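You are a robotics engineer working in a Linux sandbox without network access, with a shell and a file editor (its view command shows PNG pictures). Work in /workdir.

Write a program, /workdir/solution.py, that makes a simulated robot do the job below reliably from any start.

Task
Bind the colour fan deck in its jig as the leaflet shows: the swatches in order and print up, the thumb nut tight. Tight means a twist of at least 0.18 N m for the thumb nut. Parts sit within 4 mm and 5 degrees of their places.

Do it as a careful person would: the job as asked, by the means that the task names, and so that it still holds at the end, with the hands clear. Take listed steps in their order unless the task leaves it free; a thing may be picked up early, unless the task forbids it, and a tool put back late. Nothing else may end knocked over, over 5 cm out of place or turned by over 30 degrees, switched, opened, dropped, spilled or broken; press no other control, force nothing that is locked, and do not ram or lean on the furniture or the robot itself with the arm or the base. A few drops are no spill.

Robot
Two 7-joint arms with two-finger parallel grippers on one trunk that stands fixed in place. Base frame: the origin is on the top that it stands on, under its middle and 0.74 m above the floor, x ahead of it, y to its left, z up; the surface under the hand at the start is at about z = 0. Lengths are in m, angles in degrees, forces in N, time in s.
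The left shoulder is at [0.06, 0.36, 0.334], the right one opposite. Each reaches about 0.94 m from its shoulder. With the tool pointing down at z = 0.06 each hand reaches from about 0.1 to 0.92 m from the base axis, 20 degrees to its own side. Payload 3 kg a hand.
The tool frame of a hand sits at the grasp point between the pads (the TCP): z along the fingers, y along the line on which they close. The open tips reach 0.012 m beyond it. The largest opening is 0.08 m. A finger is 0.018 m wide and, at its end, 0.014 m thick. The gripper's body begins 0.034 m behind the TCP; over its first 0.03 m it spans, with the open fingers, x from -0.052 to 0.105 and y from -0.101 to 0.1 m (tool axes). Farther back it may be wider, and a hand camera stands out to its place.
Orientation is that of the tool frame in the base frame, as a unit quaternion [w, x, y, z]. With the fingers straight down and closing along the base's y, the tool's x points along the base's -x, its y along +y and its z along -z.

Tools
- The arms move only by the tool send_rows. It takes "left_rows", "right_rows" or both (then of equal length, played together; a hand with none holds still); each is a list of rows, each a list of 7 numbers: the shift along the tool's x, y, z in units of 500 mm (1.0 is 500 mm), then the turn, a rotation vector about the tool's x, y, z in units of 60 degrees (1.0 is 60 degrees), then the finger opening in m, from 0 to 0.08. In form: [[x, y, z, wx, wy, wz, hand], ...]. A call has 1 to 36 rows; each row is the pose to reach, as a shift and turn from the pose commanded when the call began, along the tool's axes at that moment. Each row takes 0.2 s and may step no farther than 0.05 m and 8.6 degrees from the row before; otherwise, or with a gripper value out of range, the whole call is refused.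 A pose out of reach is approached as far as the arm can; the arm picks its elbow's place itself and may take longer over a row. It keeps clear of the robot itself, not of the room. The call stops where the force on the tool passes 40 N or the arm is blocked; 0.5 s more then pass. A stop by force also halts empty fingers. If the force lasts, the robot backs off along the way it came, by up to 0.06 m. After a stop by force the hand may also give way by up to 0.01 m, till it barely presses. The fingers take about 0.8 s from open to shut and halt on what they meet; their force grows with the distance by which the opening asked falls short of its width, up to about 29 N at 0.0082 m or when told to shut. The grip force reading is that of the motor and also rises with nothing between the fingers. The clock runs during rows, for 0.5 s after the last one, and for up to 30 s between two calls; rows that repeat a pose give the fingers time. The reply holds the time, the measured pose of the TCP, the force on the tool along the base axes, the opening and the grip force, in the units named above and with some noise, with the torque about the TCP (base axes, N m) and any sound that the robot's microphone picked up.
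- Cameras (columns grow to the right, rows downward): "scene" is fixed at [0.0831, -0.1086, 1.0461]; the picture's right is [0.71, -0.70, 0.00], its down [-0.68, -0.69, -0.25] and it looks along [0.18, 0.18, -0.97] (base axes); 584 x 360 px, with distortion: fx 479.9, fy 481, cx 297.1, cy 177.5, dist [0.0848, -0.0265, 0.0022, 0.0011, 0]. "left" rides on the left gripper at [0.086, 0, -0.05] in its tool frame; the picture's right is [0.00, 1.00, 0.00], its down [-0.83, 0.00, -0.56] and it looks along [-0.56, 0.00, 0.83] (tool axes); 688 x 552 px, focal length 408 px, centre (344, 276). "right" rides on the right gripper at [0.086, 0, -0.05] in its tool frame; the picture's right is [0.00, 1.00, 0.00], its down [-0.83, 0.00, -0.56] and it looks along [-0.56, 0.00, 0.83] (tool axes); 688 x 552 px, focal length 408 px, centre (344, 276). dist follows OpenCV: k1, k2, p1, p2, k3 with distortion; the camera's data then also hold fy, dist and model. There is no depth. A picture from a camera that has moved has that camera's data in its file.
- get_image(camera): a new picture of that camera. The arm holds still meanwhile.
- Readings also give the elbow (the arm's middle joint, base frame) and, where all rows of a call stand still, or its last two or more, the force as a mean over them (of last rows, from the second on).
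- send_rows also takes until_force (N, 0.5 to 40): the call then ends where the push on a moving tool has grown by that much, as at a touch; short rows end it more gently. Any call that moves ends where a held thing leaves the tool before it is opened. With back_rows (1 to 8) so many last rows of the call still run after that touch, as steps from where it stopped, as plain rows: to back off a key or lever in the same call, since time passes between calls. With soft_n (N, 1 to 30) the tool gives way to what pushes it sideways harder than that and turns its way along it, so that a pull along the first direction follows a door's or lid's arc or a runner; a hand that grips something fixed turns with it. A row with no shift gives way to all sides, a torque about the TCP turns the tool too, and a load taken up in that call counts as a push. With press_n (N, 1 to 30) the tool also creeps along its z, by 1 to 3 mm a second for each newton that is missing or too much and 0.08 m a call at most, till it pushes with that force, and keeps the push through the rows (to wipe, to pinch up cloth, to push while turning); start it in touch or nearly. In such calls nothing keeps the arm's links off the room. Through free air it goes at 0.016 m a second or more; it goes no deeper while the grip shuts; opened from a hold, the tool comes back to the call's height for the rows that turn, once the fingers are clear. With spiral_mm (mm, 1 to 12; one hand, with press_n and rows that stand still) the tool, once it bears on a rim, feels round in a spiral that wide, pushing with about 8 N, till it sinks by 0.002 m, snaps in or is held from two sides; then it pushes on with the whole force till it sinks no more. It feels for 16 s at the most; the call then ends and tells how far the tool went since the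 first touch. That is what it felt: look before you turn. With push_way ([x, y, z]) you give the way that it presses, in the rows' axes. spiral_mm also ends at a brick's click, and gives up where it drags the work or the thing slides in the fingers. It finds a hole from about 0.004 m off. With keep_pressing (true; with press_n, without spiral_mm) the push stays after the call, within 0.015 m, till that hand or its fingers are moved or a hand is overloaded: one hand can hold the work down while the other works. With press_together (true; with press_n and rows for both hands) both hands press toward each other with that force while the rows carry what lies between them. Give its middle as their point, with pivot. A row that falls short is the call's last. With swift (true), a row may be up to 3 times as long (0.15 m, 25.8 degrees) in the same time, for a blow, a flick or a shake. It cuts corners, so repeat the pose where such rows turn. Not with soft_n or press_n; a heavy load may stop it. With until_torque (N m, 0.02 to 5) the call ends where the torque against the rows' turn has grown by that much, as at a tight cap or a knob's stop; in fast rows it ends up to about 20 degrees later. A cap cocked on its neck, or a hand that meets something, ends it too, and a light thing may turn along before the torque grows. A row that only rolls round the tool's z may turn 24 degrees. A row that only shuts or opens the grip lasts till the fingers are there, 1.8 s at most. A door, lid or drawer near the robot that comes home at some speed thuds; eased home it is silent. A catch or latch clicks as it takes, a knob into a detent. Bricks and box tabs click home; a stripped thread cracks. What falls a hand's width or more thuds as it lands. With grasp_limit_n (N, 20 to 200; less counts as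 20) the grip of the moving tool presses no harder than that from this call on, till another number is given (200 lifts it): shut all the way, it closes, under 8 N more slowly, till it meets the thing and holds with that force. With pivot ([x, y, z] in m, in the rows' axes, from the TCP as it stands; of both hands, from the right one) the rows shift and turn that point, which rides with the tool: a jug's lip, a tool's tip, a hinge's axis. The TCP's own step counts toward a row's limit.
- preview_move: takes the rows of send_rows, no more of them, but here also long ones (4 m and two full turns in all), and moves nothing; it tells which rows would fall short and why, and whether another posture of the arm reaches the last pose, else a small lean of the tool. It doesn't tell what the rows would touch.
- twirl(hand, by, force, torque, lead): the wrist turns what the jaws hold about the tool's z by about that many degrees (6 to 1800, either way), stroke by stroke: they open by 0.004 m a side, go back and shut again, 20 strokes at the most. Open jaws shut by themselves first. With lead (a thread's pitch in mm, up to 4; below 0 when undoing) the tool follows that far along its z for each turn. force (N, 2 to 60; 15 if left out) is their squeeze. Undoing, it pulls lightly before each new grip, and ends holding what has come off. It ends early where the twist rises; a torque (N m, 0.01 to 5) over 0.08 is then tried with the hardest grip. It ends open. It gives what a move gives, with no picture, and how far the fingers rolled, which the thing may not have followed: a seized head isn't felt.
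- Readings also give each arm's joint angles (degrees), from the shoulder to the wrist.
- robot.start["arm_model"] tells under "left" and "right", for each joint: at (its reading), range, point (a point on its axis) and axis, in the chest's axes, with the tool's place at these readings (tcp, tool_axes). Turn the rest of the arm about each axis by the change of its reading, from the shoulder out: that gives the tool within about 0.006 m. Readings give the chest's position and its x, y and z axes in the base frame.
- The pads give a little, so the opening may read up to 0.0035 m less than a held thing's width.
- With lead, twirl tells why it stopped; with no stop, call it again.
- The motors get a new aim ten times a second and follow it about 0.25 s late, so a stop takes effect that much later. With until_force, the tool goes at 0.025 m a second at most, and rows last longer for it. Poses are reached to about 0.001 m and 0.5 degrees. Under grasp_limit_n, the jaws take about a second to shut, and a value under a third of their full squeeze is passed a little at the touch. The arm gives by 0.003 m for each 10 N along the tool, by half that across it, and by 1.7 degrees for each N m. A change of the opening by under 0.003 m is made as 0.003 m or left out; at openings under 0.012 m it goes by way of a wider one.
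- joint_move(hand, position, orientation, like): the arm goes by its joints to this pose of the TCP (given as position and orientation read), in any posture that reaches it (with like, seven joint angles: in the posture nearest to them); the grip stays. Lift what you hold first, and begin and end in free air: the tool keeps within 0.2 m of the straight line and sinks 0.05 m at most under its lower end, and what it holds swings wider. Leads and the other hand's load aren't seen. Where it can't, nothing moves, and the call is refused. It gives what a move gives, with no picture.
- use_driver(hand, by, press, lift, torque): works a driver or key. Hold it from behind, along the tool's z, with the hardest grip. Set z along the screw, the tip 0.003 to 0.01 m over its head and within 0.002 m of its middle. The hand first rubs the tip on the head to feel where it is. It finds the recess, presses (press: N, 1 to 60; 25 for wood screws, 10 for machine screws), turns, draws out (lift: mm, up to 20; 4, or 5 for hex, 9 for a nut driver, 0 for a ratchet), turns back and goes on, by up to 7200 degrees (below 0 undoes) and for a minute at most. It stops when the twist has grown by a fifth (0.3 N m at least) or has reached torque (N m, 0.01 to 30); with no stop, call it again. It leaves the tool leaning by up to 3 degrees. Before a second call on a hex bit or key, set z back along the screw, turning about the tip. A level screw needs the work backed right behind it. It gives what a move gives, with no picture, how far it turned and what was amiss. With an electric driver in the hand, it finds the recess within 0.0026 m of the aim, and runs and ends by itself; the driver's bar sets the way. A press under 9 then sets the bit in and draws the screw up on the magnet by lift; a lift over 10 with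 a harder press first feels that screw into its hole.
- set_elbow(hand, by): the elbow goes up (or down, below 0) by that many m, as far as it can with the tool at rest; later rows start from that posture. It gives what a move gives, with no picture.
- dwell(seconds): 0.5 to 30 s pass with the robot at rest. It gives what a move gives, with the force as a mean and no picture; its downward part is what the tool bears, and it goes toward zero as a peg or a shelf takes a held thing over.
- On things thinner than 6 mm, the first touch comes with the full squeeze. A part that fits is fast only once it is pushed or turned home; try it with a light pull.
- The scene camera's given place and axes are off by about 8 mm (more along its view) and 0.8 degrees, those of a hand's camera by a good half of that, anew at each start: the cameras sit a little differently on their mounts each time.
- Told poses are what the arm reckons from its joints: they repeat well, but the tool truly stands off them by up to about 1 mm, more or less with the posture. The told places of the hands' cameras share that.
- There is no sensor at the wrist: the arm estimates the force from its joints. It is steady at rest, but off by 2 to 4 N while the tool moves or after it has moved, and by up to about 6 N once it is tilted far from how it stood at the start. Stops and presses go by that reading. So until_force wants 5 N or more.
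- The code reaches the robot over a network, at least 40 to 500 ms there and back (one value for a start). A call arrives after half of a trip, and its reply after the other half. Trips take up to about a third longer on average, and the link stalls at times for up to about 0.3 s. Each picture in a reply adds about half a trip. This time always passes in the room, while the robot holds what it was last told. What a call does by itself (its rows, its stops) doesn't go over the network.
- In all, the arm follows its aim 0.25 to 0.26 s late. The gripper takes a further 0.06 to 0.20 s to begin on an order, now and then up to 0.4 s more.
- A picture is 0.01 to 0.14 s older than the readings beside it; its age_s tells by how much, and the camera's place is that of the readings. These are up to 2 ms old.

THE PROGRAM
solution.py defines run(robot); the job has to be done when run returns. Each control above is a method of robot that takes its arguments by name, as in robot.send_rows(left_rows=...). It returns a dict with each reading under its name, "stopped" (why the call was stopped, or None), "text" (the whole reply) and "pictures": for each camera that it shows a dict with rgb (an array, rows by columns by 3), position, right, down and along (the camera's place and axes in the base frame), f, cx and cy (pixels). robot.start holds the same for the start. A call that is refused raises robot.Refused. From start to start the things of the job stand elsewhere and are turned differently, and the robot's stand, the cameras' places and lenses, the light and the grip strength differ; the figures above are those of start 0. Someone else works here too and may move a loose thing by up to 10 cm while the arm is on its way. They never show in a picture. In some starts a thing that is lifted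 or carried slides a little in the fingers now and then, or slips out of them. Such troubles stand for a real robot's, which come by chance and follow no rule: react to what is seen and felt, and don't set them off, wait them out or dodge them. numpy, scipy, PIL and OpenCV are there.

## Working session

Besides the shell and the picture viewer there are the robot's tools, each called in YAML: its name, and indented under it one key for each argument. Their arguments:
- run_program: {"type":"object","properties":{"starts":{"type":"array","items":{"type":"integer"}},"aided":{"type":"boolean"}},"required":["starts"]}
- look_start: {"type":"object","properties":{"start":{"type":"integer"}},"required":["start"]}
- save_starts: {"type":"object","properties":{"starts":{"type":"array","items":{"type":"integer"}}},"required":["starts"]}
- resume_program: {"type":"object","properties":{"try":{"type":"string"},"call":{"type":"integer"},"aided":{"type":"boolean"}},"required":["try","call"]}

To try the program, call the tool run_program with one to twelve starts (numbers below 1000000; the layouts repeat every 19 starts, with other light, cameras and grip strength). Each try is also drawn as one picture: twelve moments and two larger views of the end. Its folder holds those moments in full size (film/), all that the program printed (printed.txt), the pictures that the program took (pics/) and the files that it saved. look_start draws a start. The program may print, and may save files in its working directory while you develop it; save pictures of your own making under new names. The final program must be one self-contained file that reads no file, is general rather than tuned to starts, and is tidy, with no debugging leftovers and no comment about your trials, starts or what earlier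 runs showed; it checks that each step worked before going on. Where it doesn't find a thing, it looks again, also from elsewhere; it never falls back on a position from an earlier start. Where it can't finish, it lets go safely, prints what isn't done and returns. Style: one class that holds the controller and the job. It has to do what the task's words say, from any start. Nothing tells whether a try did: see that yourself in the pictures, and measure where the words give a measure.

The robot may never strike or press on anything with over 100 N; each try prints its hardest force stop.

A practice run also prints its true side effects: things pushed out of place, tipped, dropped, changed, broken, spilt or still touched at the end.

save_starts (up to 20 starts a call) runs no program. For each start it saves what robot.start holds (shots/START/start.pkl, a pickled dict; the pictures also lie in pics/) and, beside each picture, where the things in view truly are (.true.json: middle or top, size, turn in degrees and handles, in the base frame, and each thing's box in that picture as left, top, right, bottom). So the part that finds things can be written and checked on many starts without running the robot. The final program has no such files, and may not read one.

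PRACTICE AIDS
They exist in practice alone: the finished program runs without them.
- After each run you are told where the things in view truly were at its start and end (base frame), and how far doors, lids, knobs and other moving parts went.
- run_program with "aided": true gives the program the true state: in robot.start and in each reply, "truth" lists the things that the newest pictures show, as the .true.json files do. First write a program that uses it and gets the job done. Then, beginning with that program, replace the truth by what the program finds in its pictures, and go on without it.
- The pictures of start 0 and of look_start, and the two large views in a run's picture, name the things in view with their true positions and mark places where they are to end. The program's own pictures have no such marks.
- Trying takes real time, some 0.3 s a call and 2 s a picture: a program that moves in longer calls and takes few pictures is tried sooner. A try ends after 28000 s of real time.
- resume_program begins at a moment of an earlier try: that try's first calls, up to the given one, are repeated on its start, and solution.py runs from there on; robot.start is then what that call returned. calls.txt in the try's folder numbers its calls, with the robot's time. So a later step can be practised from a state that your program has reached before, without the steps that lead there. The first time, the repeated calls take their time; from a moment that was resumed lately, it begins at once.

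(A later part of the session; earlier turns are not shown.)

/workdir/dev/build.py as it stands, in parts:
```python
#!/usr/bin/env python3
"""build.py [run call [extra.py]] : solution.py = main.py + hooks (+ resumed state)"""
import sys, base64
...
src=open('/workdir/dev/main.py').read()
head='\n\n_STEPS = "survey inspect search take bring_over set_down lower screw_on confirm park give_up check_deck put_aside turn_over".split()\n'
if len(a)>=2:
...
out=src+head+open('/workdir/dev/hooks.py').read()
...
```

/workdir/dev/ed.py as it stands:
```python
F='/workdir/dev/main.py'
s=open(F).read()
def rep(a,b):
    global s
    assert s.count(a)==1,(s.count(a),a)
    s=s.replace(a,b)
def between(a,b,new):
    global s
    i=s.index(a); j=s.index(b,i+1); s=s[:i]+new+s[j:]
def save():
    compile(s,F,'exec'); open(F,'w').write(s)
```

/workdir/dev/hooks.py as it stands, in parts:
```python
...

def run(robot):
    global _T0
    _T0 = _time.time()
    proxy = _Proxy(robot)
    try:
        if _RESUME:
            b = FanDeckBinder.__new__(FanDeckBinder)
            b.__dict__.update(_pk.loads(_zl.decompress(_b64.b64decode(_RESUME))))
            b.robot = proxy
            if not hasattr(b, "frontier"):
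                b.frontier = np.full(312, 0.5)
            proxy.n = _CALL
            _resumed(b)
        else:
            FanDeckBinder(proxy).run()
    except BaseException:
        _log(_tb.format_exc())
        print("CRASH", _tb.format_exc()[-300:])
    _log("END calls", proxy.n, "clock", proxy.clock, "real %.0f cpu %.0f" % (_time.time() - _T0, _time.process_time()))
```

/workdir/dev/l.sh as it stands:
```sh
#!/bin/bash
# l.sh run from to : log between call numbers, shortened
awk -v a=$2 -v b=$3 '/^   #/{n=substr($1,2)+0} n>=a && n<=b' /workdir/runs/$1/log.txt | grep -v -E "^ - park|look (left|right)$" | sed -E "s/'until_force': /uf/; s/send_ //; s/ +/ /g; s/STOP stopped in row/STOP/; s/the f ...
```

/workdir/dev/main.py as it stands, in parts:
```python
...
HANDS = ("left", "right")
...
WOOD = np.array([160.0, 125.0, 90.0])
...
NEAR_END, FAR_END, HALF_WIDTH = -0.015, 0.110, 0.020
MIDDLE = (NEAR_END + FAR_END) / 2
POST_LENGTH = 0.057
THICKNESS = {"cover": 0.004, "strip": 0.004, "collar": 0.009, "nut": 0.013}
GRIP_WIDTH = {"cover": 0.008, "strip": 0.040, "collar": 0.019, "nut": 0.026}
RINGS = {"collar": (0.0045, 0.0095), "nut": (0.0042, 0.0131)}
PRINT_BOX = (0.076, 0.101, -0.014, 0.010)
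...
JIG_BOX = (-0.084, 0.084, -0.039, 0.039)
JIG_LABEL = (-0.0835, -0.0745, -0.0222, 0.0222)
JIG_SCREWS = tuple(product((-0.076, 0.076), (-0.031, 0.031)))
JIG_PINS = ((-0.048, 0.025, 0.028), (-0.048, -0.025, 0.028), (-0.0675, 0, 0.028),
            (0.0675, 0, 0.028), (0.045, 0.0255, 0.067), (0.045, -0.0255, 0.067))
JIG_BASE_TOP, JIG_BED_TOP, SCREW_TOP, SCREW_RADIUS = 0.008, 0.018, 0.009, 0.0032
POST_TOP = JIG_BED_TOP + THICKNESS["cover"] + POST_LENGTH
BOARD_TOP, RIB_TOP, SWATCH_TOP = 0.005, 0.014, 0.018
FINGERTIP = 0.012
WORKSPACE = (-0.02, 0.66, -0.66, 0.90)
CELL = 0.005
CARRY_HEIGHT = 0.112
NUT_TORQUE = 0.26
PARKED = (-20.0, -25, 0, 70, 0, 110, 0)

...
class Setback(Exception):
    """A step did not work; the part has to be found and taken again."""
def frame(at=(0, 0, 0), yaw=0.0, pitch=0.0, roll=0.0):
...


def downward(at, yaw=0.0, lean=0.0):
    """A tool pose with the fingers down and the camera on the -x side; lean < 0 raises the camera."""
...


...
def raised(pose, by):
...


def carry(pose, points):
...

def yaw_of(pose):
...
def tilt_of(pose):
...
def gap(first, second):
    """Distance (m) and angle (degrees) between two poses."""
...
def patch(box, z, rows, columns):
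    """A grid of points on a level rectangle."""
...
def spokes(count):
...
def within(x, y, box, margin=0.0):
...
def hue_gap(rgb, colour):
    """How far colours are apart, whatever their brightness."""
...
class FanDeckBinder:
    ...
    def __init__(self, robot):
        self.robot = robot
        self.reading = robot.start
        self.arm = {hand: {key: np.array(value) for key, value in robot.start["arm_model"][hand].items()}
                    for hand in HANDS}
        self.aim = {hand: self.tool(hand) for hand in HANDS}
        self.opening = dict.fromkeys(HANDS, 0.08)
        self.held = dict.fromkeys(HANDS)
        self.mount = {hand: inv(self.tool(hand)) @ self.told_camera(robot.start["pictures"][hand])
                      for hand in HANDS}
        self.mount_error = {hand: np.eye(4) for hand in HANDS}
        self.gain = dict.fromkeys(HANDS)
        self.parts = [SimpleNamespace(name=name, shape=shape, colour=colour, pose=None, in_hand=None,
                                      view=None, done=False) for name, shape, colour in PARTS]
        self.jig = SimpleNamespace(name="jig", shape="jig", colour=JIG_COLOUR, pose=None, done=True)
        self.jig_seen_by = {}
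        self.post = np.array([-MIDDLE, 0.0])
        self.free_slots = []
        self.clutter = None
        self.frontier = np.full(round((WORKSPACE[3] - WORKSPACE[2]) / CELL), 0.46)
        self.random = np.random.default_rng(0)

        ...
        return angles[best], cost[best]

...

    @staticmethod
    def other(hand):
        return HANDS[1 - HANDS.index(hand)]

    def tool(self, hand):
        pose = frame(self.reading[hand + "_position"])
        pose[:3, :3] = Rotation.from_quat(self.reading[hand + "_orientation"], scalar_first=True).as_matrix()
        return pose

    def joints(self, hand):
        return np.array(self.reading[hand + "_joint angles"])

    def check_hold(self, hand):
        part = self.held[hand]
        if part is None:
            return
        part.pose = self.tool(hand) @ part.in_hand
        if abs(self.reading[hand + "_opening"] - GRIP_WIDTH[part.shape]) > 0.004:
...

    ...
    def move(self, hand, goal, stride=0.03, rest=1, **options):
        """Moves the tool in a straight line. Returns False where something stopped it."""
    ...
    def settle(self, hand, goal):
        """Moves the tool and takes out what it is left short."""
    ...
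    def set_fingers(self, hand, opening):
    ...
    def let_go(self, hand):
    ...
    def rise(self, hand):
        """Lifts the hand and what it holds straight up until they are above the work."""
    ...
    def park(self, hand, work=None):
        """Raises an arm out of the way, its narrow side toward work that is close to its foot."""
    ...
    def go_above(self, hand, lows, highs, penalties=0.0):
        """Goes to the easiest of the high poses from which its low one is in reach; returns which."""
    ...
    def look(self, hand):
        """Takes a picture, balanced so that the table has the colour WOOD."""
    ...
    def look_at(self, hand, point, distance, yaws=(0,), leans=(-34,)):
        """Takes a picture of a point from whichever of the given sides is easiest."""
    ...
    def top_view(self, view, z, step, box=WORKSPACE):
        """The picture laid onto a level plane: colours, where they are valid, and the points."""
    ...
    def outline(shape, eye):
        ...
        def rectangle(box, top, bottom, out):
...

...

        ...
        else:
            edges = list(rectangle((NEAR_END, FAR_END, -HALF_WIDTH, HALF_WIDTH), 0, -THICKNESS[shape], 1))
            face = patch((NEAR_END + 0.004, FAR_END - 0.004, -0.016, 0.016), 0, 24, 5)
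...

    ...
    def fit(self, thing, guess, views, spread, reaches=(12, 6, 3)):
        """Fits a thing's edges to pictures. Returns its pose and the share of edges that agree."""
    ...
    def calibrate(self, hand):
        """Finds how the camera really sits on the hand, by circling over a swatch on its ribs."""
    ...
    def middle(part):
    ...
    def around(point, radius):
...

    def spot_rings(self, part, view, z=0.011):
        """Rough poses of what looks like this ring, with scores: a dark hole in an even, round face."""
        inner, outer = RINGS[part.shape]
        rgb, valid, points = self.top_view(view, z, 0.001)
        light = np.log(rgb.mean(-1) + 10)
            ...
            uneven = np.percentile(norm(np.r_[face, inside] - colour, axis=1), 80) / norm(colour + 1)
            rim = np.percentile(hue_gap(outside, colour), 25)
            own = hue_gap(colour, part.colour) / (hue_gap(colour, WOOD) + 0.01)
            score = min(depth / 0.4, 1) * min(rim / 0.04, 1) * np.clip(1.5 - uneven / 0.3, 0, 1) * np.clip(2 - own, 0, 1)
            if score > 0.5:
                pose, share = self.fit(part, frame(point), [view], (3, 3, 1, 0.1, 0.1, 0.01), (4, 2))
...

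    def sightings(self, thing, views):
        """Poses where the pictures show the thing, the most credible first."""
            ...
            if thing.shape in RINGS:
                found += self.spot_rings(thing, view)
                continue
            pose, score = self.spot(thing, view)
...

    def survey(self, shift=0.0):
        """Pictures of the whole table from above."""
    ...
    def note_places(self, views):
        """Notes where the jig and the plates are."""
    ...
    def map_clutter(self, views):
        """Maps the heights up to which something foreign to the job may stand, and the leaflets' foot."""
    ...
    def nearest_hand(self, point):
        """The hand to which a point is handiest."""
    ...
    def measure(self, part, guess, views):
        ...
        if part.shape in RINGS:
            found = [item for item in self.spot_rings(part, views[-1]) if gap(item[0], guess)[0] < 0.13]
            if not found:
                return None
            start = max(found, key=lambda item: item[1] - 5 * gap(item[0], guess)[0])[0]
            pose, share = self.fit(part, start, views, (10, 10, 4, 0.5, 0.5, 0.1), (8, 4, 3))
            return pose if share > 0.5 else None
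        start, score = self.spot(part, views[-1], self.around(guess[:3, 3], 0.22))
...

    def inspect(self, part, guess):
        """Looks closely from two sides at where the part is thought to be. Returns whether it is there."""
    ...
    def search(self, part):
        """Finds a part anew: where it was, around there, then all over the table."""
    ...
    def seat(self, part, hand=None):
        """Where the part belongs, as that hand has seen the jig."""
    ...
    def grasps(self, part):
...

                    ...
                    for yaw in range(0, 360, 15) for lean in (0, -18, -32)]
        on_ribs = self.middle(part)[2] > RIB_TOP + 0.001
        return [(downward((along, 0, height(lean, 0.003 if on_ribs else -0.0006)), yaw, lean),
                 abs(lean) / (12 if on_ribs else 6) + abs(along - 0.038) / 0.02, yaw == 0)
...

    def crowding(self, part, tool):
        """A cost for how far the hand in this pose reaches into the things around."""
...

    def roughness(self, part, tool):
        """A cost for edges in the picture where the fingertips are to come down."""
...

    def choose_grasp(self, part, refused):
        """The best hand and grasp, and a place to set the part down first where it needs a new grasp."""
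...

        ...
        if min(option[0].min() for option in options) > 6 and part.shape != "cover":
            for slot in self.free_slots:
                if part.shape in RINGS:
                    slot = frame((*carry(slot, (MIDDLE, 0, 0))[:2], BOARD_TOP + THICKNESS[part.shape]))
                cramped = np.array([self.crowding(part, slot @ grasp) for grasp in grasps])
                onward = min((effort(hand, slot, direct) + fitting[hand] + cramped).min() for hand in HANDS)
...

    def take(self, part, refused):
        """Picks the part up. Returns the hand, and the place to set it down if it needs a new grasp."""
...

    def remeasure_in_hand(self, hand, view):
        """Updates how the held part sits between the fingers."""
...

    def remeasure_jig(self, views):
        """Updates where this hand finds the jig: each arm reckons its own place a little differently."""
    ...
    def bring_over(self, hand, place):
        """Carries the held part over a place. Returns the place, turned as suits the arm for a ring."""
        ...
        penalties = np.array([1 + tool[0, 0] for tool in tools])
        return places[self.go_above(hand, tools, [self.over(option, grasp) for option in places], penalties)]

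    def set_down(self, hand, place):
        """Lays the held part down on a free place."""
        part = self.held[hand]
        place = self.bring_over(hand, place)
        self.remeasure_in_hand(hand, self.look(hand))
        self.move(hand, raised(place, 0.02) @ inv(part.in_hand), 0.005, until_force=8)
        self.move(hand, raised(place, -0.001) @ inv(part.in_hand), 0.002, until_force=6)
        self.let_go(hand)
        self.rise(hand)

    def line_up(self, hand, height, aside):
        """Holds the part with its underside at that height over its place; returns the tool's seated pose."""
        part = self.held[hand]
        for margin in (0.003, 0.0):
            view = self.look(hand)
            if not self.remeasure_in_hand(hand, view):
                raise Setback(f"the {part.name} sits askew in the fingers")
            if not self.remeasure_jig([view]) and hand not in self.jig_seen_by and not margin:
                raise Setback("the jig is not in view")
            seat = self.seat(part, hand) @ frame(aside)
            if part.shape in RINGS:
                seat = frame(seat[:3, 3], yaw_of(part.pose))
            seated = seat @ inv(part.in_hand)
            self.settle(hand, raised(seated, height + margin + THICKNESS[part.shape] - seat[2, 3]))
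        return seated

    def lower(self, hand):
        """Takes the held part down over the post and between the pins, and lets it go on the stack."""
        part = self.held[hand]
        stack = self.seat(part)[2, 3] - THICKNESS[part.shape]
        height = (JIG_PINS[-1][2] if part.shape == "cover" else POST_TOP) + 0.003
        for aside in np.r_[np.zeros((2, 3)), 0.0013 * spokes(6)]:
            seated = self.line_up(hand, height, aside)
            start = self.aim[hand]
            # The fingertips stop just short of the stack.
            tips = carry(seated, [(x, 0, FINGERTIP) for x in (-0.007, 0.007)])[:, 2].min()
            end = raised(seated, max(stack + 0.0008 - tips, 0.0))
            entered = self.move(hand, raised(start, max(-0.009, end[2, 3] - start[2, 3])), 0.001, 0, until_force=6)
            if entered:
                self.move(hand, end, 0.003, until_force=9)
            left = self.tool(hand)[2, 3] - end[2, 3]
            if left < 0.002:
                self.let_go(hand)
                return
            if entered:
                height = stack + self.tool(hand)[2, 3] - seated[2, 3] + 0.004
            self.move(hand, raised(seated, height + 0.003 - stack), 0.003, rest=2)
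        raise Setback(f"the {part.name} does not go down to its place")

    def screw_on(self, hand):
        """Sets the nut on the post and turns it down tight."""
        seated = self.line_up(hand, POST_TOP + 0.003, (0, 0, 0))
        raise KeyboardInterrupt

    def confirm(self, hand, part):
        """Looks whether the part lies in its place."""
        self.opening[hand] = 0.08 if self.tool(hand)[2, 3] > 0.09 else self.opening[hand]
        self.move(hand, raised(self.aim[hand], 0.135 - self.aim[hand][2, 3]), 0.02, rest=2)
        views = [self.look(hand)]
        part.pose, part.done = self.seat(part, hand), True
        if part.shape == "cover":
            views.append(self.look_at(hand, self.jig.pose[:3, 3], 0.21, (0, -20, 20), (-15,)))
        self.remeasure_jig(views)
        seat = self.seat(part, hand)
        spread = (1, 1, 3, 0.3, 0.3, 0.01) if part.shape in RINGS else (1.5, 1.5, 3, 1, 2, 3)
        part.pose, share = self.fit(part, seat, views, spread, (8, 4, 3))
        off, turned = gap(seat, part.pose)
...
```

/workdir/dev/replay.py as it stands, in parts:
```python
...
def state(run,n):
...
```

```bash
cd /workdir; grep -E "NUT|TEXT|twirl" runs/016_start0/log.txt | sed -E "s/'by': 120, 'force': 20, //; s/STOP.*//" | cut -c1-260
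```

```text
NUT [0.287, -0.029, 0.073] 82.0 cover -91.0 4.4
   #481 804s twirl r {'torque': 0.15, 'lead': 1.25} at [287.1 -28.4  80.6] F [-0.3, -1.0, -0.5] op 0.0386 g 0 
      TEXT fingers rolled: 0.0 / strokes: 2 / stopped: the twist at the wrist rose to the torque asked for [0.1, -0.13, 0.16]
NUT [0.287, -0.03, 0.073] 78.0 cover -90.0 8.2
   #483 816s twirl r {'torque': 0.26, 'lead': 1.25} at [287.8 -29.   80.6] F [0.9, 0.1, 0.0] op 0.0386 g 0 
      TEXT fingers rolled: 2.0 / strokes: 2 / stopped: the twist at the wrist rose to the torque asked for [-0.07, 0.22, 0.19]
NUT [0.287, -0.029, 0.073] 74.0 cover -91.0 12.6
   #485 834s twirl r {'torque': 0.35, 'lead': 1.25} at [287.7 -29.8  79.9] F [0.3, -1.1, 0.2] op 0.0386 g 0  
      TEXT fingers rolled: 120.0 / strokes: 3 [0.17, 0.04, 0.19]
NUT [0.288, -0.029, 0.073] 74.0 cover -91.0 13.7
   #487 852s twirl r {'torque': 0.45, 'lead': 1.25} at [288.1 -29.7  79.6] F [0.6, 0.5, -0.4] op 0.0388 g 0  
      TEXT fingers rolled: 120.0 / strokes: 3 [-0.1, -0.07, 0.26]
NUT [0.288, -0.03, 0.073] 73.0 cover -91.0 13.0
   #489 870s twirl r {'torque': 0.6, 'lead': 1.25} at [287.7 -30.3  79.4] F [0.0, -0.9, 0.2] op 0.0391 g 0  
      TEXT fingers rolled: 120.0 / strokes: 3 [0.18, -0.01, 0.13]
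NUT [0.288, -0.029, 0.073] 72.0 cover -91.0 13.6
   #491 887s twirl r {'torque': 0.9, 'lead': 1.25} at [287.7 -30.7  78.3] F [0.5, -0.1, 0.5] op 0.0391 g 0  
      TEXT fingers rolled: 120.0 / strokes: 3 [0.03, -0.06, 0.21]
NUT [0.288, -0.029, 0.073] 72.0 cover -91.0 13.5
   #493 905s twirl r {'torque': 1.5, 'lead': 1.25} at [288.2 -29.8  78.4] F [0.0, -0.1, -1.2] op 0.0391 g 0  
      TEXT fingers rolled: 120.0 / strokes: 3 [0.0, -0.02, 0.12]
NUT [0.288, -0.029, 0.073] 71.0 cover -91.0 13.3
```

```bash
cd /workdir/dev; python3 - <<'EOF'
from ed import *
rep("NUT_TORQUE = 0.26\n","THREAD_PITCH, THREAD_LEAD_IN = 1.25, 0.0045\nNUT_TORQUE, PROOF_TORQUE = 0.3, 0.2\n")
rep("""            rim = np.percentile(hue_gap(outside, colour), 25)
            own = hue_gap(colour, part.colour) / (hue_gap(colour, WOOD) + 0.01)
            score = min(depth / 0.4, 1) * min(rim / 0.04, 1) * np.clip(1.5 - uneven / 0.3, 0, 1) * np.clip(2 - own, 0, 1)
""","""            rim = np.percentile(hue_gap(outside, colour) + 0.15 * (1 - outside.mean(1) / colour.mean()).clip(0), 25)
            # Glare on the metal washes its hue out.
            strange = (colour.max() < 240) * hue_gap(colour, part.colour) / (hue_gap(colour, WOOD) + 0.01)
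            score = np.clip([depth / 0.4, rim / 0.04, 1.5 - uneven / 0.3, 2 - strange], 0, 1).prod()
""")
rep("""    def spot_rings(self, part, view, z=0.011):""","""    def spot_rings(self, part, view, z, box=WORKSPACE):""")
rep("self.top_view(view, z, 0.001)","self.top_view(view, z, 0.001, box)")
rep("""                found += self.spot_rings(thing, view)
""","""                found += self.spot_rings(thing, view, THICKNESS[thing.shape] + 0.002)
                found += self.spot_rings(thing, view, self.seat(thing)[2, 3], self.around(self.jig.pose[:3, 3], 0.08))
""")
rep("""            found = [item for item in self.spot_rings(part, views[-1]) if gap(item[0], guess)[0] < 0.13]
""","""            found = [item for view in views
                     for item in self.spot_rings(part, view, guess[2, 3], self.around(guess[:3, 3], 0.13))]
""")
rep("""            pose, share = self.fit(part, start, views, (10, 10, 4, 0.5, 0.5, 0.1), (8, 4, 3))
""","""            pose, share = self.fit(part, start, views, (10, 10, 6, 2, 2, 0.1), (8, 6, 4, 3))
""")
rep("""        on_ribs = self.middle(part)[2] > RIB_TOP + 0.001
""","""        on_ribs = self.on_ribs(part)
""")
between("    def crowding(","    def roughness(",'''    def heights(self, points, part):
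        """How high the known things other than this part stand at these places."""
        cells = np.int32(((points[:, :2] - WORKSPACE[::2]) / CELL).round())
        heights = [self.clutter[tuple(np.clip(cells, 0, np.subtract(self.clutter.shape, 1)).T)]]
        x, y, _ = carry(inv(self.jig.pose), points).T
        heights += [JIG_BASE_TOP * within(x, y, JIG_BOX), JIG_BED_TOP * within(x, y, JIG_BED)]
        heights += [top * (np.hypot(x - a, y - b) < 0.008) for a, b, top in JIG_PINS]
        for thing in self.parts:
            if thing is part or thing.pose is None:
                continue
            x, y, _ = carry(inv(frame(thing.pose[:3, 3], yaw_of(thing.pose))), points).T
            top = thing.pose[2, 3] + x * thing.pose[2, 0]
            if thing.shape in RINGS:
                heights.append(top * (np.hypot(x, y) < RINGS[thing.shape][1] + 0.002))
            else:
                heights.append(top * within(x, y, PLATE))
            if thing.shape == "cover":
                heights.append((top + POST_LENGTH) * (np.hypot(x, y) < 0.009))
        return np.max(heights, 0)

    def crowding(self, part, tool):
        """A cost for how far the open hand in this pose reaches into the things around."""
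        body = np.r_[patch((-0.018, 0.018, -0.1, 0.1), -0.034, 5, 21), patch((-0.052, 0.04, -0.1, 0.1), -0.045, 9, 21),
                     patch((0.07, 0.105, -0.018, 0.018), -0.036, 5, 5)]
        half = (GRIP_WIDTH[part.shape] + SPARE_OPENING[part.shape]) / 2
        finger = np.r_[patch((-0.008, 0.008, half, half + 0.013), FINGERTIP, 4, 4),
                       patch((-0.01, 0.01, half, half + 0.024), -0.015, 4, 5)]
        cost = 0.0
        for points, room, scale in ((body, 0.005, 0.1), (np.r_[finger, finger * (1, -1, 1)], -0.001, 0.004)):
            points = carry(tool, points)
            cost += np.sqrt(np.maximum(self.heights(points, part) + room - points[:, 2], 0).sum() / scale)
        return cost

''')
rep("JIG_LABEL =","JIG_BED = (-0.0625, 0.0625, -0.014, 0.014)\nJIG_LABEL =")
rep("POST_LENGTH = 0.057\n","PLATE = (NEAR_END, FAR_END, -HALF_WIDTH, HALF_WIDTH)\nPOST_LENGTH = 0.057\n")
rep("rectangle((NEAR_END, FAR_END, -HALF_WIDTH, HALF_WIDTH), 0","rectangle(PLATE, 0")
rep("RINGS = {",'SPARE_OPENING = {"cover": 0.022, "strip": 0.008, "collar": 0.009, "nut": 0.009}\nRINGS = {')
rep('''    @staticmethod
    def over(''','''    @staticmethod
    def on_ribs(part):
        return part.shape == "strip" and tilt_of(part.pose) < 2 and abs(part.pose[2, 3] - SWATCH_TOP) < 0.0025

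    def on_post(self, part):
        x, y, z = (inv(self.jig.pose) @ part.pose)[:3, 3]
        return (part.shape != "cover" and norm((x, y) - self.post) < 0.005
                and z - THICKNESS[part.shape] < POST_TOP - 0.001)

    def in_place(self, part, hand=None):
        """Whether the part's measured pose is the one it should end in."""
        off = inv(self.seat(part, hand)) @ part.pose
        turned = 0 if part.shape in RINGS else abs(yaw_of(off))
        return norm(off[:2, 3]) < 0.003 and abs(off[2, 3]) < 0.0038 and max(tilt_of(off), turned) < 3.5

    @staticmethod
    def over(''')
between("    def take(","    def remeasure_in_hand(",'''    def grip(self, hand, part, grasp):
        """Comes down on the part, watching it on the way, and shuts the fingers on it."""
        self.opening[hand] = GRIP_WIDTH[part.shape] + SPARE_OPENING[part.shape]
        self.move(hand, self.aim[hand], rest=2)
        spread = (5, 5, 2, 0.5, 0.5, 0.01) if part.shape in RINGS else (5, 5, 3, 1.5, 1.5, 3)
        views = []
        for clearance in (0.03 if part.shape == "cover" else 0.02, 0.0, None):
            views.append(self.look(hand))
            pose, share = self.fit(part, part.pose, views[-1:], spread, (20, 10, 5, 3))
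            if share < 0.5 or gap(pose, part.pose)[0] > 0.015:
                raise Setback(f"the {part.name} is no longer where it was")
            if len(views) > 1:
                together, agreeing = self.fit(part, part.pose, views, spread, (10, 5, 3))
                pose = together if agreeing > 0.8 * share else pose
            part.pose = pose
            if clearance is None:
                break
            if not clearance:
                self.settle(hand, part.pose @ grasp @ frame((0, 0, -0.024 if part.shape == "cover" else -0.015)))
            goal = part.pose @ grasp @ frame((0, 0, -clearance))
            if not self.move(hand, goal, 0.005, until_force=8):
                if gap(goal, self.tool(hand))[0] > 0.004:
                    raise Setback(f"something is in the way beside the {part.name}")
                self.move(hand, raised(self.aim[hand], 0.0005))
        if gap(part.pose @ grasp, views[-1].tool)[0] > 0.005:
            raise Setback(f"the {part.name} has shifted under the hand")
        part.in_hand = inv(views[-1].tool) @ part.pose
        self.set_fingers(hand, 0.0)
        self.held[hand] = part
        self.check_hold(hand)

    def lift(self, hand):
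        """Lifts the held part to carrying height; one that hangs on the post is levelled first."""
        part = self.held[hand]
        lying = frame(part.pose[:3, 3], yaw_of(part.pose))
        if self.on_post(part):
            self.move(hand, lying @ inv(part.in_hand), 0.003)
        elif self.on_ribs(part) and all(gap(lying, slot)[0] > 0.02 for slot in self.slots):
            self.slots.append(lying)
        part.taken_from = part.pose
        self.move(hand, raised(self.aim[hand], 0.02), 0.005, rest=0)
        self.move(hand, self.over(part.pose, inv(part.in_hand)), 0.02, rest=0)

''')
s2=__import__('ed')
s2.s=s2.s.replace("self.free_slots = []","self.slots = []")
rep("""            for slot in self.free_slots:
                if part.shape in RINGS:
                    slot = frame((*carry(slot, (MIDDLE, 0, 0))[:2], BOARD_TOP + THICKNESS[part.shape]))
""","""            for slot in self.free_slots(part):
""")
rep("""    def choose_grasp(""",'''    def free_slots(self, part):
        """Poses in which the part can lie where a strip has been taken off a board."""
        slots = [slot for slot in self.slots
                 if self.heights(carry(slot, patch(PLATE, 0, 12, 5)), part).max() < BOARD_TOP]
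        if part.shape in RINGS:
            return [frame((*carry(slot, (MIDDLE, 0, 0))[:2], BOARD_TOP + THICKNESS[part.shape])) for slot in slots]
        return slots + [slot @ frame((2 * MIDDLE, 0, 0), 180) for slot in slots]

    def choose_grasp(''')
rep("""                                      view=None, done=False)""","""                                      view=None, taken_from=None, done=False)""")
between("    def set_down(","    def line_up(",'''    def set_down(self, hand, place):
        """Lays the held part down on a free place."""
        part = self.held[hand]
        place = self.bring_over(hand, place)
        self.remeasure_in_hand(hand, self.look(hand))
        if self.move(hand, raised(place, 0.02) @ inv(part.in_hand), 0.005, until_force=8):
            self.move(hand, raised(place, -0.001) @ inv(part.in_hand), 0.002, until_force=6)
        self.let_go(hand)
        self.rise(hand)
        part.view = None

    def put_aside(self, hand):
        """Frees the hand: lays the held part where it was or on a board, or else right below."""
        part = self.held[hand]
        places = [part.taken_from] + self.free_slots(part)[:2]
        for place in places:
            if self.held[hand] and norm((place - self.seat(part))[:2, 3]) > 0.02:
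                with suppress(Setback):
                    self.set_down(hand, place)
        if self.held[hand]:
            with suppress(Setback):
                self.move(hand, raised(self.aim[hand], min(0.13 - self.aim[hand][2, 3], 0)), until_force=10)
                self.move(hand, raised(self.aim[hand], -self.aim[hand][2, 3]), 0.004, until_force=6)
                self.let_go(hand)

''')
between("    def lower(","def run(robot)",'''    def lower(self, hand):
        """Takes the held part down over the post and between the pins, as far as it goes unturned."""
        part = self.held[hand]
        stack = self.seat(part)[2, 3] - THICKNESS[part.shape]
        height = (JIG_PINS[-1][2] if part.shape == "cover" else POST_TOP) + 0.003
        for aside in np.r_[np.zeros((2, 3)), 0.0012 * spokes(6)]:
            seated = self.line_up(hand, height, aside)
            start = self.aim[hand]
            # The fingertips stop just short of the stack, the nut where the thread begins.
            tips = carry(seated, [(x, 0, FINGERTIP) for x in (-0.007, 0.007)])[:, 2].min()
            end = raised(seated, POST_TOP - THREAD_LEAD_IN - stack if part.shape == "nut"
                         else max(stack + 0.0008 - tips, 0.0))
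            entered = self.move(hand, raised(start, max(-0.009, end[2, 3] - start[2, 3])), 0.001, 0, until_force=6)
            if entered:
                self.move(hand, end, 0.003, until_force=9)
            self.remeasure_in_hand(hand, self.look(hand))
            short = part.pose[2, 3] - self.seat(part)[2, 3] - (end - seated)[2, 3]
            if short < 0.0025 and tilt_of(part.pose) < 6:
                return
            if entered and self.on_post(part):
                height = part.pose[2, 3] - THICKNESS[part.shape] + 0.003
            self.move(hand, raised(seated, height + 0.003 - stack), 0.003, rest=2)
        raise Setback(f"the {part.name} does not go down to its place")

    def twirl(self, hand, degrees, torque):
        """Turns the nut on, stroke by stroke. Returns whether its twist rose to that torque."""
        self.held[hand] = None
        self.reading = self.robot.twirl(hand=hand, by=degrees, force=20, torque=torque, lead=THREAD_PITCH)
        self.aim[hand], self.opening[hand] = self.tool(hand), self.reading[hand + "_opening"]
        return "rose to the torque" in (self.reading["stopped"] or "")

    def tighten(self, hand):
        """Runs the nut down the thread until it bears on the collar and withstands the proof torque."""
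        nut = self.held[hand]
        self.move(hand, raised(self.aim[hand], -0.002), 0.001, until_force=6)
        for _ in range(10):
            left = (nut.pose - self.seat(nut))[2, 3] * 1000
            self.twirl(hand, int(np.clip(360 * left / THREAD_PITCH, 240, 1080)), NUT_TORQUE)
            view = self.look(hand)
            nut.pose = self.fit(nut, view.tool @ nut.in_hand, [view], (1, 1, 3, 0.3, 0.3, 0.01), (20, 10, 5, 3))[0]
            self.settle(hand, downward(nut.pose[:3, 3] + (0, 0, 0.0005), yaw_of(self.aim[hand]) + 180))
            if (nut.pose - self.seat(nut))[2, 3] < 0.002 and self.twirl(hand, 30, PROOF_TORQUE):
                self.twirl(hand, 40, NUT_TORQUE)
                return
        raise Setback("the thumb nut does not get tight")

    def confirm(self, hand, part):
        """Draws the hand back and looks whether the part lies in its place."""
        self.move(hand, raised(self.aim[hand], 0.135 - self.aim[hand][2, 3]), 0.02, rest=2)
        views = [self.look(hand)]
        if part.shape == "cover":
            views.append(self.look_at(hand, self.jig.pose[:3, 3], 0.21, (0, -20, 20), (-15,)))
        part.pose, part.done = self.seat(part, hand), True
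        self.remeasure_jig(views)
        spread = (1, 1, 3, 0.3, 0.3, 0.01) if part.shape in RINGS else (1.5, 1.5, 0.3, 0.5, 0.3, 3)
        part.pose, share = self.fit(part, self.seat(part, hand), views, spread, (8, 4, 3))
        part.done = share > 0.4 and self.in_place(part, hand)
        if not part.done:
            raise Setback(f"the {part.name} does not lie in its place")

    # ---------------------------------------------------------------------- the job

    def prepare(self):
        """Finds the jig and the parts, and calibrates the cameras."""
        views = []
        for shift in (0.0, 0.04, -0.04):
            views += self.survey(shift)
            self.note_places(views)
            if self.jig.pose is not None:
                break
        else:
            raise Setback("the jig is nowhere to be seen")
        for hand in HANDS:
            self.calibrate(hand)
        self.note_places(views)
        self.map_clutter(views)
        for part in self.parts:
            if part.shape in RINGS:
                part.pose = next(iter(self.sightings(part, views)), None)
        point = self.jig.pose[:3, 3]
        if not any(self.remeasure_jig([self.look_at(self.nearest_hand(point), point, 0.22, yaws, (-15, -25))])
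                   for yaws in ((0, -20, 20), (-70, -45), (70, 45))):
            raise Setback("the jig cannot be measured")

    def fetch(self, part, failed):
        """Takes the part and fits it, or lays it down where it can be taken better."""
        hand, grasp, slot = self.choose_grasp(part, failed)
        failed.append((hand, part.pose @ grasp))
        self.go_above(hand, [part.pose @ grasp], [self.over(part.pose, grasp)])
        self.grip(hand, part, grasp)
        if part.shape != "nut" or not self.on_post(part):
            self.lift(hand)
            if slot is not None:
                self.set_down(hand, slot)
                return
            self.bring_over(hand, self.seat(part, hand))
            self.lower(hand)
        if part.shape == "nut":
            self.tighten(hand)
        else:
            self.let_go(hand)
        self.confirm(hand, part)

    def install(self, part):
        """Brings one part to its place, finding it anew after each setback."""
        failed, lost = [], part.pose is None
        for attempt in range(10):
            try:
                needs_close_look = attempt or part.shape != "strip"
                if lost or (needs_close_look and not self.inspect(part, part.pose)):
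                    self.search(part)
                part.done, lost = part.shape != "nut" and self.in_place(part), False
                if not part.done:
                    self.fetch(part, failed)
            except Setback as setback:
                if part.pose is None:
                    raise
                print(f"Trying again: {setback}.")
                self.free_hands()
                lost = True
            if part.done:
                return
        raise Setback(f"the {part.name} could not be fitted")

    def free_hands(self):
        for hand in HANDS:
            if self.held[hand]:
                self.put_aside(hand)
            elif self.opening[hand] == 0:
                self.set_fingers(hand, min(self.reading[hand + "_opening"] + 0.012, 0.08))
            self.rise(hand)

    def run(self):
        try:
            self.prepare()
            for part in self.parts:
                if not part.done:
                    self.install(part)
                if part.shape == "cover":
                    self.post = (self.post + (inv(self.jig.pose) @ part.pose)[:2, 3]) / 2
            print("The fan deck is bound.")
        except (Setback, self.robot.Refused) as trouble:
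            print(f"Stopped: {trouble}. Not done:", ", ".join(part.name for part in self.parts if not part.done))
        self.free_hands()
        for hand in HANDS:
            with suppress(Setback):
                self.park(hand)


''')
rep("""        return places[self.go_above(hand, tools, [self.over(option, grasp) for option in places], penalties)]
""","""        pick = self.go_above(hand, tools, [self.over(option, grasp) for option in places], penalties)
        self.move(hand, self.aim[hand])
        return places[pick]
""")
save()
s=open('build.py').read().replace("take bring_over","grip lift bring_over").replace("screw_on","tighten").replace(" park "," "); open('build.py','w').write(s)
EOF
./build.py
```

```text
(no output)
```

run_program:
  starts: [1,2,3,4]
  aided: true

```text
start 1: the program ran to its end; ended at 692 s after 464 calls; force stops 7, the hardest at 185 N; side effects: none; picture: runs/017_start1/film.png
truly, at the start (base frame, m): back cover middle [0.132, -0.098, 0.031], turned -120.0 degrees; purple swatch middle [0.373, 0.059, 0.016], turned -90.0 degrees; blue swatch middle [0.214, -0.32, 0.016], turned -91.0 degrees; teal swatch middle [0.212, 0.133, 0.016], turned 90.0 degrees; green swatch middle [0.374, -0.323, 0.016], turned -91.0 degrees; yellow swatch middle [0.214, -0.017, 0.016], turned -90.0 degrees; orange swatch middle [0.372, 0.134, 0.016], turned -90.0 degrees; red swatch middle [0.213, -0.395, 0.016], turned 89.0 degrees; pink swatch middle [0.213, 0.058, 0.016], turned -90.0 degrees; front cover middle [0.376, -0.248, 0.016], turned -91.0 degrees; thumb nut middle [0.483, -0.401, 0.007], turned 16.0 degrees; leaflet middle [0.566, -0.118, 0.133], turned -91.0 degrees; ribbed drying board middle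 [0.294, -0.321, 0.007], turned -91.0 degrees; ribbed drying board middle [0.293, 0.058, 0.007], turned -90.0 degrees; orange tester pot middle [0.354, -0.491, 0.026], turned -120.0 degrees; sign arch middle [0.429, -0.57, 0.048], turned -90.0 degrees
truly, at the end (base frame, m): back cover middle [0.285, -0.13, 0.049], turned -90.0 degrees; purple swatch middle [0.285, -0.13, 0.024], turned -90.0 degrees; blue swatch middle [0.285, -0.13, 0.028], turned -90.0 degrees; teal swatch middle [0.285, -0.129, 0.032], turned -90.0 degrees; green swatch middle [0.285, -0.13, 0.036], turned -90.0 degrees; yellow swatch middle [0.286, -0.13, 0.04], turned -90.0 degrees; orange swatch middle [0.285, -0.13, 0.044], turned -90.0 degrees; red swatch middle [0.213, -0.395, 0.016], turned 89.0 degrees; pink swatch middle [0.213, 0.058, 0.016], turned -90.0 degrees; front cover middle [0.376, -0.248, 0.016], turned -91.0 degrees; thumb nut middle [0.483, -0.401, 0.007], turned 16.0 degrees
Trying again: the left arm finds no way.
Trying again: the left arm was stopped on its way.
Trying again: the left arm does not reach.
Trying again: the left arm finds no way.
Trying again: the left arm does not reach.
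Trying again: the yellow swatch is not between the fingers.
Trying again: the left arm finds no way.
Trying again: the left arm was stopped on its way.
Trying again: the left arm was stopped on its way.
Trying again: the left arm finds no way.
Trying again: the left arm was stopped on its way.
Trying again: the left arm was stopped on its way.
Trying again: the left arm was stopped on its way.
Trying again: the left arm was stopped on its way.
Trying again: the left arm was stopped on its way.
Trying again: the left arm was stopped on its way.
Stopped: the red swatch could not be fitted. Not done: red swatch, pink swatch, front cover, spacer collar, thumb nut

start 2: the program ran to its end; ended at 112 s after 71 calls; force stops 0; side effects: none; picture: runs/017_start2/film.png
truly, at the start (base frame, m): back cover middle [0.226, 0.343, 0.042], turned 24.0 degrees; purple swatch middle [0.385, 0.619, 0.016], turned -74.0 degrees; blue swatch middle [0.273, 0.18, 0.016], turned -90.0 degrees; teal swatch middle [0.21, 0.646, 0.016], turned 106.0 degrees; green swatch middle [0.433, 0.18, 0.016], turned -90.0 degrees; yellow swatch middle [0.252, 0.502, 0.016], turned -74.0 degrees; orange swatch middle [0.364, 0.691, 0.016], turned -74.0 degrees; red swatch middle [0.273, 0.105, 0.016], turned 90.0 degrees; pink swatch middle [0.231, 0.574, 0.016], turned -74.0 degrees; front cover middle [0.433, 0.255, 0.016], turned -90.0 degrees; spacer collar middle [0.216, 0.395, 0.005], turned -92.0 degrees; sign arch middle [0.479, -0.07, 0.048], turned -90.0 degrees; orange tester pot middle [0.404, 0.009, 0.026], turned -120.0 degrees; arch holder middle [0.495, -0.07, 0.011], turned -90.0 degrees; pink tester pot middle [0.404, -0.073, 0.026], turned -60.0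 degrees; green tester pot middle [0.322, 0.009, 0.026], turned -105.0 degrees
truly, at the end (base frame, m): back cover middle [0.226, 0.343, 0.042], turned 24.0 degrees; purple swatch middle [0.385, 0.619, 0.016], turned -74.0 degrees; blue swatch middle [0.273, 0.18, 0.016], turned -90.0 degrees; teal swatch middle [0.21, 0.646, 0.016], turned 106.0 degrees; green swatch middle [0.433, 0.18, 0.016], turned -90.0 degrees; yellow swatch middle [0.252, 0.502, 0.016], turned -74.0 degrees; orange swatch middle [0.364, 0.691, 0.016], turned -74.0 degrees; red swatch middle [0.273, 0.105, 0.016], turned 90.0 degrees; pink swatch middle [0.231, 0.574, 0.016], turned -74.0 degrees; front cover middle [0.433, 0.255, 0.016], turned -90.0 degrees; spacer collar middle [0.216, 0.395, 0.005], turned -92.0 degrees
Stopped: the jig cannot be measured. Not done: back cover, purple swatch, blue swatch, teal swatch, green swatch, yellow swatch, orange swatch, red swatch, pink swatch, front cover, spacer collar, thumb nut

start 3: the program ran to its end; ended at 1145 s after 511 calls; force stops 0; side effects: none; picture: runs/017_start3/film.png
truly, at the start (base frame, m): back cover middle [0.414, -0.187, 0.035], turned 92.0 degrees; purple swatch middle [0.336, 0.077, 0.016], turned -99.0 degrees; blue swatch middle [0.287, -0.316, 0.016], turned -90.0 degrees; teal swatch middle [0.189, 0.175, 0.016], turned 81.0 degrees; green swatch middle [0.447, -0.315, 0.016], turned -90.0 degrees; yellow swatch middle [0.167, 0.027, 0.016], turned -99.0 degrees; orange swatch middle [0.347, 0.151, 0.016], turned -99.0 degrees; red swatch middle [0.288, -0.391, 0.016], turned 90.0 degrees; pink swatch middle [0.178, 0.101, 0.016], turned -99.0 degrees; front cover middle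 [0.447, -0.24, 0.016], turned -90.0 degrees; spacer collar middle [0.466, -0.045, 0.005], turned -99.0 degrees; thumb nut middle [0.448, -0.39, 0.012], turned 90.0 degrees; leaflet middle [0.623, -0.095, 0.133], turned -90.0 degrees; sign arch middle [0.479, -0.57, 0.048], turned -90.0 degrees; orange tester pot middle [0.404, -0.491, 0.026], turned -120.0 degrees; ribbed drying board middle [0.367, -0.315, 0.007], turned -90.0 degrees
truly, at the end (base frame, m): back cover middle [0.335, -0.13, 0.048], turned -90.0 degrees; purple swatch middle [0.335, -0.13, 0.024], turned -90.0 degrees; blue swatch middle [0.335, -0.13, 0.028], turned -90.0 degrees; teal swatch middle [0.335, -0.13, 0.032], turned -90.0 degrees; green swatch middle [0.335, -0.13, 0.036], turned -90.0 degrees; yellow swatch middle [0.335, -0.13, 0.04], turned -90.0 degrees; orange swatch middle [0.334, -0.13, 0.044], turned -90.0 degrees; red swatch middle [0.335, -0.13, 0.048], turned -90.0 degrees; pink swatch middle [0.334, -0.13, 0.052], turned -90.0 degrees; front cover middle [0.335, -0.13, 0.056], turned -91.0 degrees; spacer collar middle [0.287, -0.13, 0.062], turned -98.0 degrees; thumb nut middle [0.287, -0.13, 0.073], turned 43.0 degrees
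Trying again: the back cover is no longer where it was.
Trying again: the orange swatch is not between the fingers.
Trying again: the left arm finds no way.
Trying again: the left arm finds no way.
The fan deck is bound.

start 4: the program ran to its end; ended at 933 s after 522 calls; force stops 0; side effects: none; picture: runs/017_start4/film.png
truly, at the start (base frame, m): back cover middle [0.305, 0.037, 0.043], turned 107.0 degrees; purple swatch middle [0.375, 0.161, 0.016], turned -90.0 degrees; blue swatch middle [0.263, -0.228, 0.016], turned -91.0 degrees; teal swatch middle [0.215, 0.236, 0.016], turned 90.0 degrees; green swatch middle [0.423, -0.23, 0.016], turned -91.0 degrees; yellow swatch middle [0.215, 0.086, 0.016], turned -90.0 degrees; orange swatch middle [0.375, 0.236, 0.016], turned -90.0 degrees; red swatch middle [0.261, -0.303, 0.016], turned 89.0 degrees; pink swatch middle [0.215, 0.161, 0.016], turned -90.0 degrees; front cover middle [0.424, -0.155, 0.016], turned -91.0 degrees; spacer collar middle [0.454, 0.344, 0.005], turned 0.0 degrees; thumb nut middle [0.544, -0.266, 0.007], turned -44.0 degrees; leaflet middle [0.618, -0.009, 0.133], turned -89.0 degrees; ribbed drying board middle [0.295, 0.161, 0.007], turned -90.0 degrees; ribbed drying board middle [0.343, -0.229, 0.007], turned -91.0 degrees
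truly, at the end (base frame, m): back cover middle [0.334, -0.03, 0.048], turned -90.0 degrees; purple swatch middle [0.334, -0.03, 0.024], turned -90.0 degrees; blue swatch middle [0.334, -0.029, 0.028], turned -90.0 degrees; teal swatch middle [0.334, -0.03, 0.032], turned -90.0 degrees; green swatch middle [0.334, -0.03, 0.036], turned -90.0 degrees; yellow swatch middle [0.334, -0.03, 0.04], turned -90.0 degrees; orange swatch middle [0.334, -0.03, 0.044], turned -90.0 degrees; red swatch middle [0.334, -0.03, 0.048], turned -90.0 degrees; pink swatch middle [0.334, -0.03, 0.052], turned -90.0 degrees; front cover middle [0.335, -0.03, 0.056], turned -90.0 degrees; spacer collar middle [0.287, -0.03, 0.062], turned 4.0 degrees; thumb nut middle [0.287, -0.03, 0.073], turned -147.0 degrees
Trying again: the thumb nut does not go down to its place.
Trying again: the thumb nut is no longer where it was.
The fan deck is bound.
```

```bash
cd /workdir; grep END runs/017*/log.txt; grep -n -E "REFUSED|STOP stopped \(|SETBACK|preview| grasp|== " runs/017_start1/log.txt | sed -E 's/ +/ /g; s/\(the readings.*//; s/STOP stopped .left hand.: //' | cut -c1-200 | awk '{k=$0; sub(/^[0-9]+: ?(#[0-9]+)?/,"",k); if(k!=p)print; p=k}' | head -60
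```

```text
runs/017_start1/log.txt:END calls 464 clock 692.0 real 657 cpu 54
runs/017_start2/log.txt:END calls 71 clock 111.5 real 120 cpu 23
runs/017_start3/log.txt:END calls 511 clock 1145.0 real 1301 cpu 62
runs/017_start4/log.txt:END calls 522 clock 932.8 real 1172 cpu 53
161:== install back cover call 63 clock 103.7 real 112 cpu 23
177: grasp left [0.0 0.0 50.0 | 150.0 -40.0 180.0] slot None
231:== install purple swatch call 103 clock 167.8 real 167 cpu 25
232: grasp left [38.0 0.0 5.0 | 180.0 0.0 180.0] slot None
279:== install blue swatch call 128 clock 203.4 real 205 cpu 26
280: grasp left [65.0 0.0 5.0 | -0.0 0.0 180.0] slot [421.0 60.0 17.9 | -179.6 0.0 0.0]
282: #130 joint_move REFUSED it found no way there; nothing moved
303: grasp left [47.0 0.0 5.0 | -0.0 0.0 180.0] slot [326.0 59.3 17.9 | 0.4 0.0 0.0]
305: #148 joint_move REFUSED it found no way there; nothing moved
306: #149 234s joint l at [626.4 -91.2 432.8] F [-0.3, -3.2, -1.1] op 0.0799 g 0 the force on the tool passed its limit at 51 N 
321: grasp left [65.0 0.0 6.7 | 180.0 -20.0 180.0] slot None
324: #162 preview left hand would fall short: row 2 (row 2: the arm would meet the robot's body; short by 0.044 m and 0.0 degrees; no clear posture reaches the last pose from here; it does with the to
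339: grasp left [47.0 0.0 5.0 | -0.0 0.0 180.0] slot [326.0 59.3 17.9 | 0.4 0.0 0.0]
341: #174 joint_move REFUSED it found no way there; nothing moved
362: grasp left [65.0 0.0 6.7 | 180.0 -20.0 180.0] slot None
365: #193 preview left hand would fall short: row 2 (row 2: the arm would meet the robot's body; short by 0.044 m and 0.0 degrees; no clear posture reaches the last pose from here; it does with the to
380: grasp left [65.0 0.0 6.0 | -0.0 10.0 180.0] slot [421.0 60.0 17.9 | -179.6 0.0 0.0]
422: grasp left [47.0 0.0 5.0 | 180.0 0.0 180.0] slot None
472:== install teal swatch call 259 clock 396.4 real 377 cpu 37
473: grasp right [38.0 0.0 6.0 | 180.0 -10.0 180.0] slot None
524:== install green swatch call 287 clock 439.6 real 427 cpu 38
525: grasp left [38.0 0.0 5.0 | 180.0 0.0 180.0] slot None
575:== install yellow swatch call 315 clock 480.8 real 472 cpu 39
576: grasp left [47.0 0.0 8.6 | 180.0 0.0 180.0] slot None
595:SETBACK in lift the yellow swatch is not between the fingers
610: grasp right [38.0 0.0 9.6 | 180.0 -10.0 180.0] slot None
661:== install orange swatch call 365 clock 555.2 real 540 cpu 45
662: grasp left [38.0 0.0 8.6 | 180.0 0.0 180.0] slot None
712:== install red swatch call 393 clock 596.3 real 582 cpu 46
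713: grasp left [56.0 0.0 6.0 | 180.0 10.0 180.0] slot None
715: #395 joint_move REFUSED it found no way there; nothing moved
729: #406 620s joint l at [ 655.4 -225.4 422.4] F [-14.2, 3.1, 0.1] op 0.0799 g 0 the force on the tool passed its limit at 79 N 
730:SETBACK in inspect the left arm was stopped on its way
737: #410 joint_move REFUSED it found no way there; nothing moved
742: #415 630s joint l at [ 656.6 -134.5 551.9] F [-2.2, -0.9, 2.1] op 0.0799 g 0 the force on the tool passed its limit at 52 N 
743:SETBACK in inspect the left arm was stopped on its way
750: #419 joint_move REFUSED it found no way there; nothing moved
758:SETBACK in inspect the left arm finds no way
766: #431 joint_move REFUSED it found no way there; nothing moved
767: #432 652s joint l at [ 658.2 -101.5 401.4] F [-5.6, -0.1, -0.6] op 0.0799 g 0 the force on the tool passed its limit at 59 N 
768:SETBACK in inspect the left arm was stopped on its way
775: #436 joint_move REFUSED it found no way there; nothing moved
776: #437 658s joint l at [666.5 4.9 615.8] F [2.0, -1.5, 0.7] op 0.0799 g 0 the force on the tool passed its limit at 68 N 
777:SETBACK in inspect the left arm was stopped on its way
784: #441 joint_move REFUSED it found no way there; nothing moved
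787: #444 668s joint l at [579.9 -3.9 348.2] F [0.0, 0.3, 1.6] op 0.0799 g 0 the arm was blocked (hand on something outside); the commanded pose is now the measured o 
788:SETBACK in inspect the left arm was stopped on its way
795: #448 joint_move REFUSED it found no way there; nothing moved
800: #453 679s joint l at [ 581.1 -220.5 350.1] F [-0.5, -0.5, 2.8] op 0.0799 g 0 the arm was blocked; the commanded pose is now the measured one 
801:SETBACK in inspect the left arm was stopped on its way
808: #457 joint_move REFUSED it found no way there; nothing moved
813: #462 689s joint l at [683.9 126.1 847.2] F [-0.6, -1.6, -2.9] op 0.0799 g 0 the force on the tool passed its limit at 185 N 
814:SETBACK in inspect the left arm was stopped on its way
816: #463 690s joint l at [683.4 97.2 827.2] F [-1.3, -3.8, -2.2] op 0.0795 g 0 the force on the tool passed its limit at 40 N 
817:SETBACK in search the left arm was stopped on its way
818:SETBACK in install the red swatch could not be fitted
```

```bash
cd /workdir; dev/l.sh 017_start1 128 150 | grep -E "#" | cut -c1-110; grep "#162" runs/017_start1/log.txt; cd dev; python3 - <<'EOF'
from replay import *
b=state('017_start1',128); print(b.frontier[::10].round(2)); print(b.joints('left'),b.joints('right')); print(b.arm['left']['range'].T); print([ (p.name[:4],round(p.pose[2,3]*1000,1)) for p in b.parts if p.pose is not None])
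EOF
```

```text
 #129 207s joint r at [ 373.6 -288. 834.4] F [0.9, -1.2, -0.7] op 0.0799 g 0 
 #130 joint_move REFUSED it found no way there; nothing moved
 #131 209s joint l at [623.4 155.9 501.1] F [1.8, -3.3, -1.4] op 0.0522 g 0 
 #132 joint_move REFUSED it found no way there; nothing moved
 #133 211s joint l at [610.8 168.9 622.7] F [0.5, -4.7, -3.0] op 0.0522 g 0 
 #134 joint_move REFUSED it found no way there; nothing moved
 #135 213s joint l at [601.3 173. 588.8] F [-1.4, -4.0, -0.3] op 0.0522 g 0 
 #136 joint_move REFUSED it found no way there; nothing moved
 #137 217s joint l at [ 294.4 -321.1 291.1] F [-0.7, 1.0, 1.3] op 0.0522 g 0 
 #138 219s l at [ 294.5 -321. 291.1] F [-0.6, 1.0, 1.4] op 0.0799 g 0 
 #140 221s joint l at [ 228.8 -328.5 173. ] F [-0.8, 0.7, 0.9] op 0.0799 g 0 
 #141 222s l at [ 228.9 -329.4 172.7] F [-0.7, 0.3, 0.2] op 0.0799 g 0 
 #143 224s joint l at [ 287.4 -353.6 262. ] F [-0.6, -1.7, 1.6] op 0.0799 g 0 
 #144 226s joint l at [ 229.2 -309.6 173.3] F [1.1, -0.6, 0.0] op 0.0799 g 0 
 #145 227s l at [ 229.5 -309.6 173.2] F [1.1, -0.5, -0.1] op 0.0799 g 0 
 #147 231s joint l at [ 359.2 -270.2 214.6] F [0.1, -1.1, 1.2] op 0.0799 g 0 
 #148 joint_move REFUSED it found no way there; nothing moved
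 #149 234s joint l at [626.4 -91.2 432.8] F [-0.3, -3.2, -1.1] op 0.0799 g 0 STOP stopped (left hand): the for
 #150 237s joint l at [ 295.5 -320.1 291.4] F [-0.4, 0.5, 2.7] op 0.0799 g 0 
   #162 preview left hand would fall short: row 2 (row 2: the arm would meet the robot's body; short by 0.044 m and 0.0 degrees; no clear posture reaches the last pose from here; it does with the tool turned by [-14.0, 0.0, 5.0] degrees about the base axes)
[0.57 0.57 0.57 0.57 0.62 0.62 0.46 0.46 0.46 0.49 0.47 0.47 0.47 0.47 0.47 0.5  0.5  0.62 0.62 0.62 0.62 0.62 0.62 0.43 0.43 0.43 0.43 0.43 0.43 0.43 0.43 0.59]
[ 67.1  15.8  -0.8 130.5  -0.3  33.5  66.7] [ 50.2 -25.2   1.   70.2   1.  109.8  -0.7]
[[-164.  -99. -164.    6. -164.  -33. -209.]
 [ 164.   99.  164.  174.  164.  179.  119.]]
[('back', np.float64(22.0)), ('purp', np.float64(26.1)), ('blue', np.float64(17.4)), ('teal', np.float64(18.9)), ('gree', np.float64(19.6)), ('yell', np.float64(15.4)), ('oran', np.float64(23.5)), ('red ', np.float64(17.7)), ('pink', np.float64(16.6)), ('fron', np.float64(17.4)), ('spac', np.float64(10.9)), ('thum', np.float64(15.0))]
```

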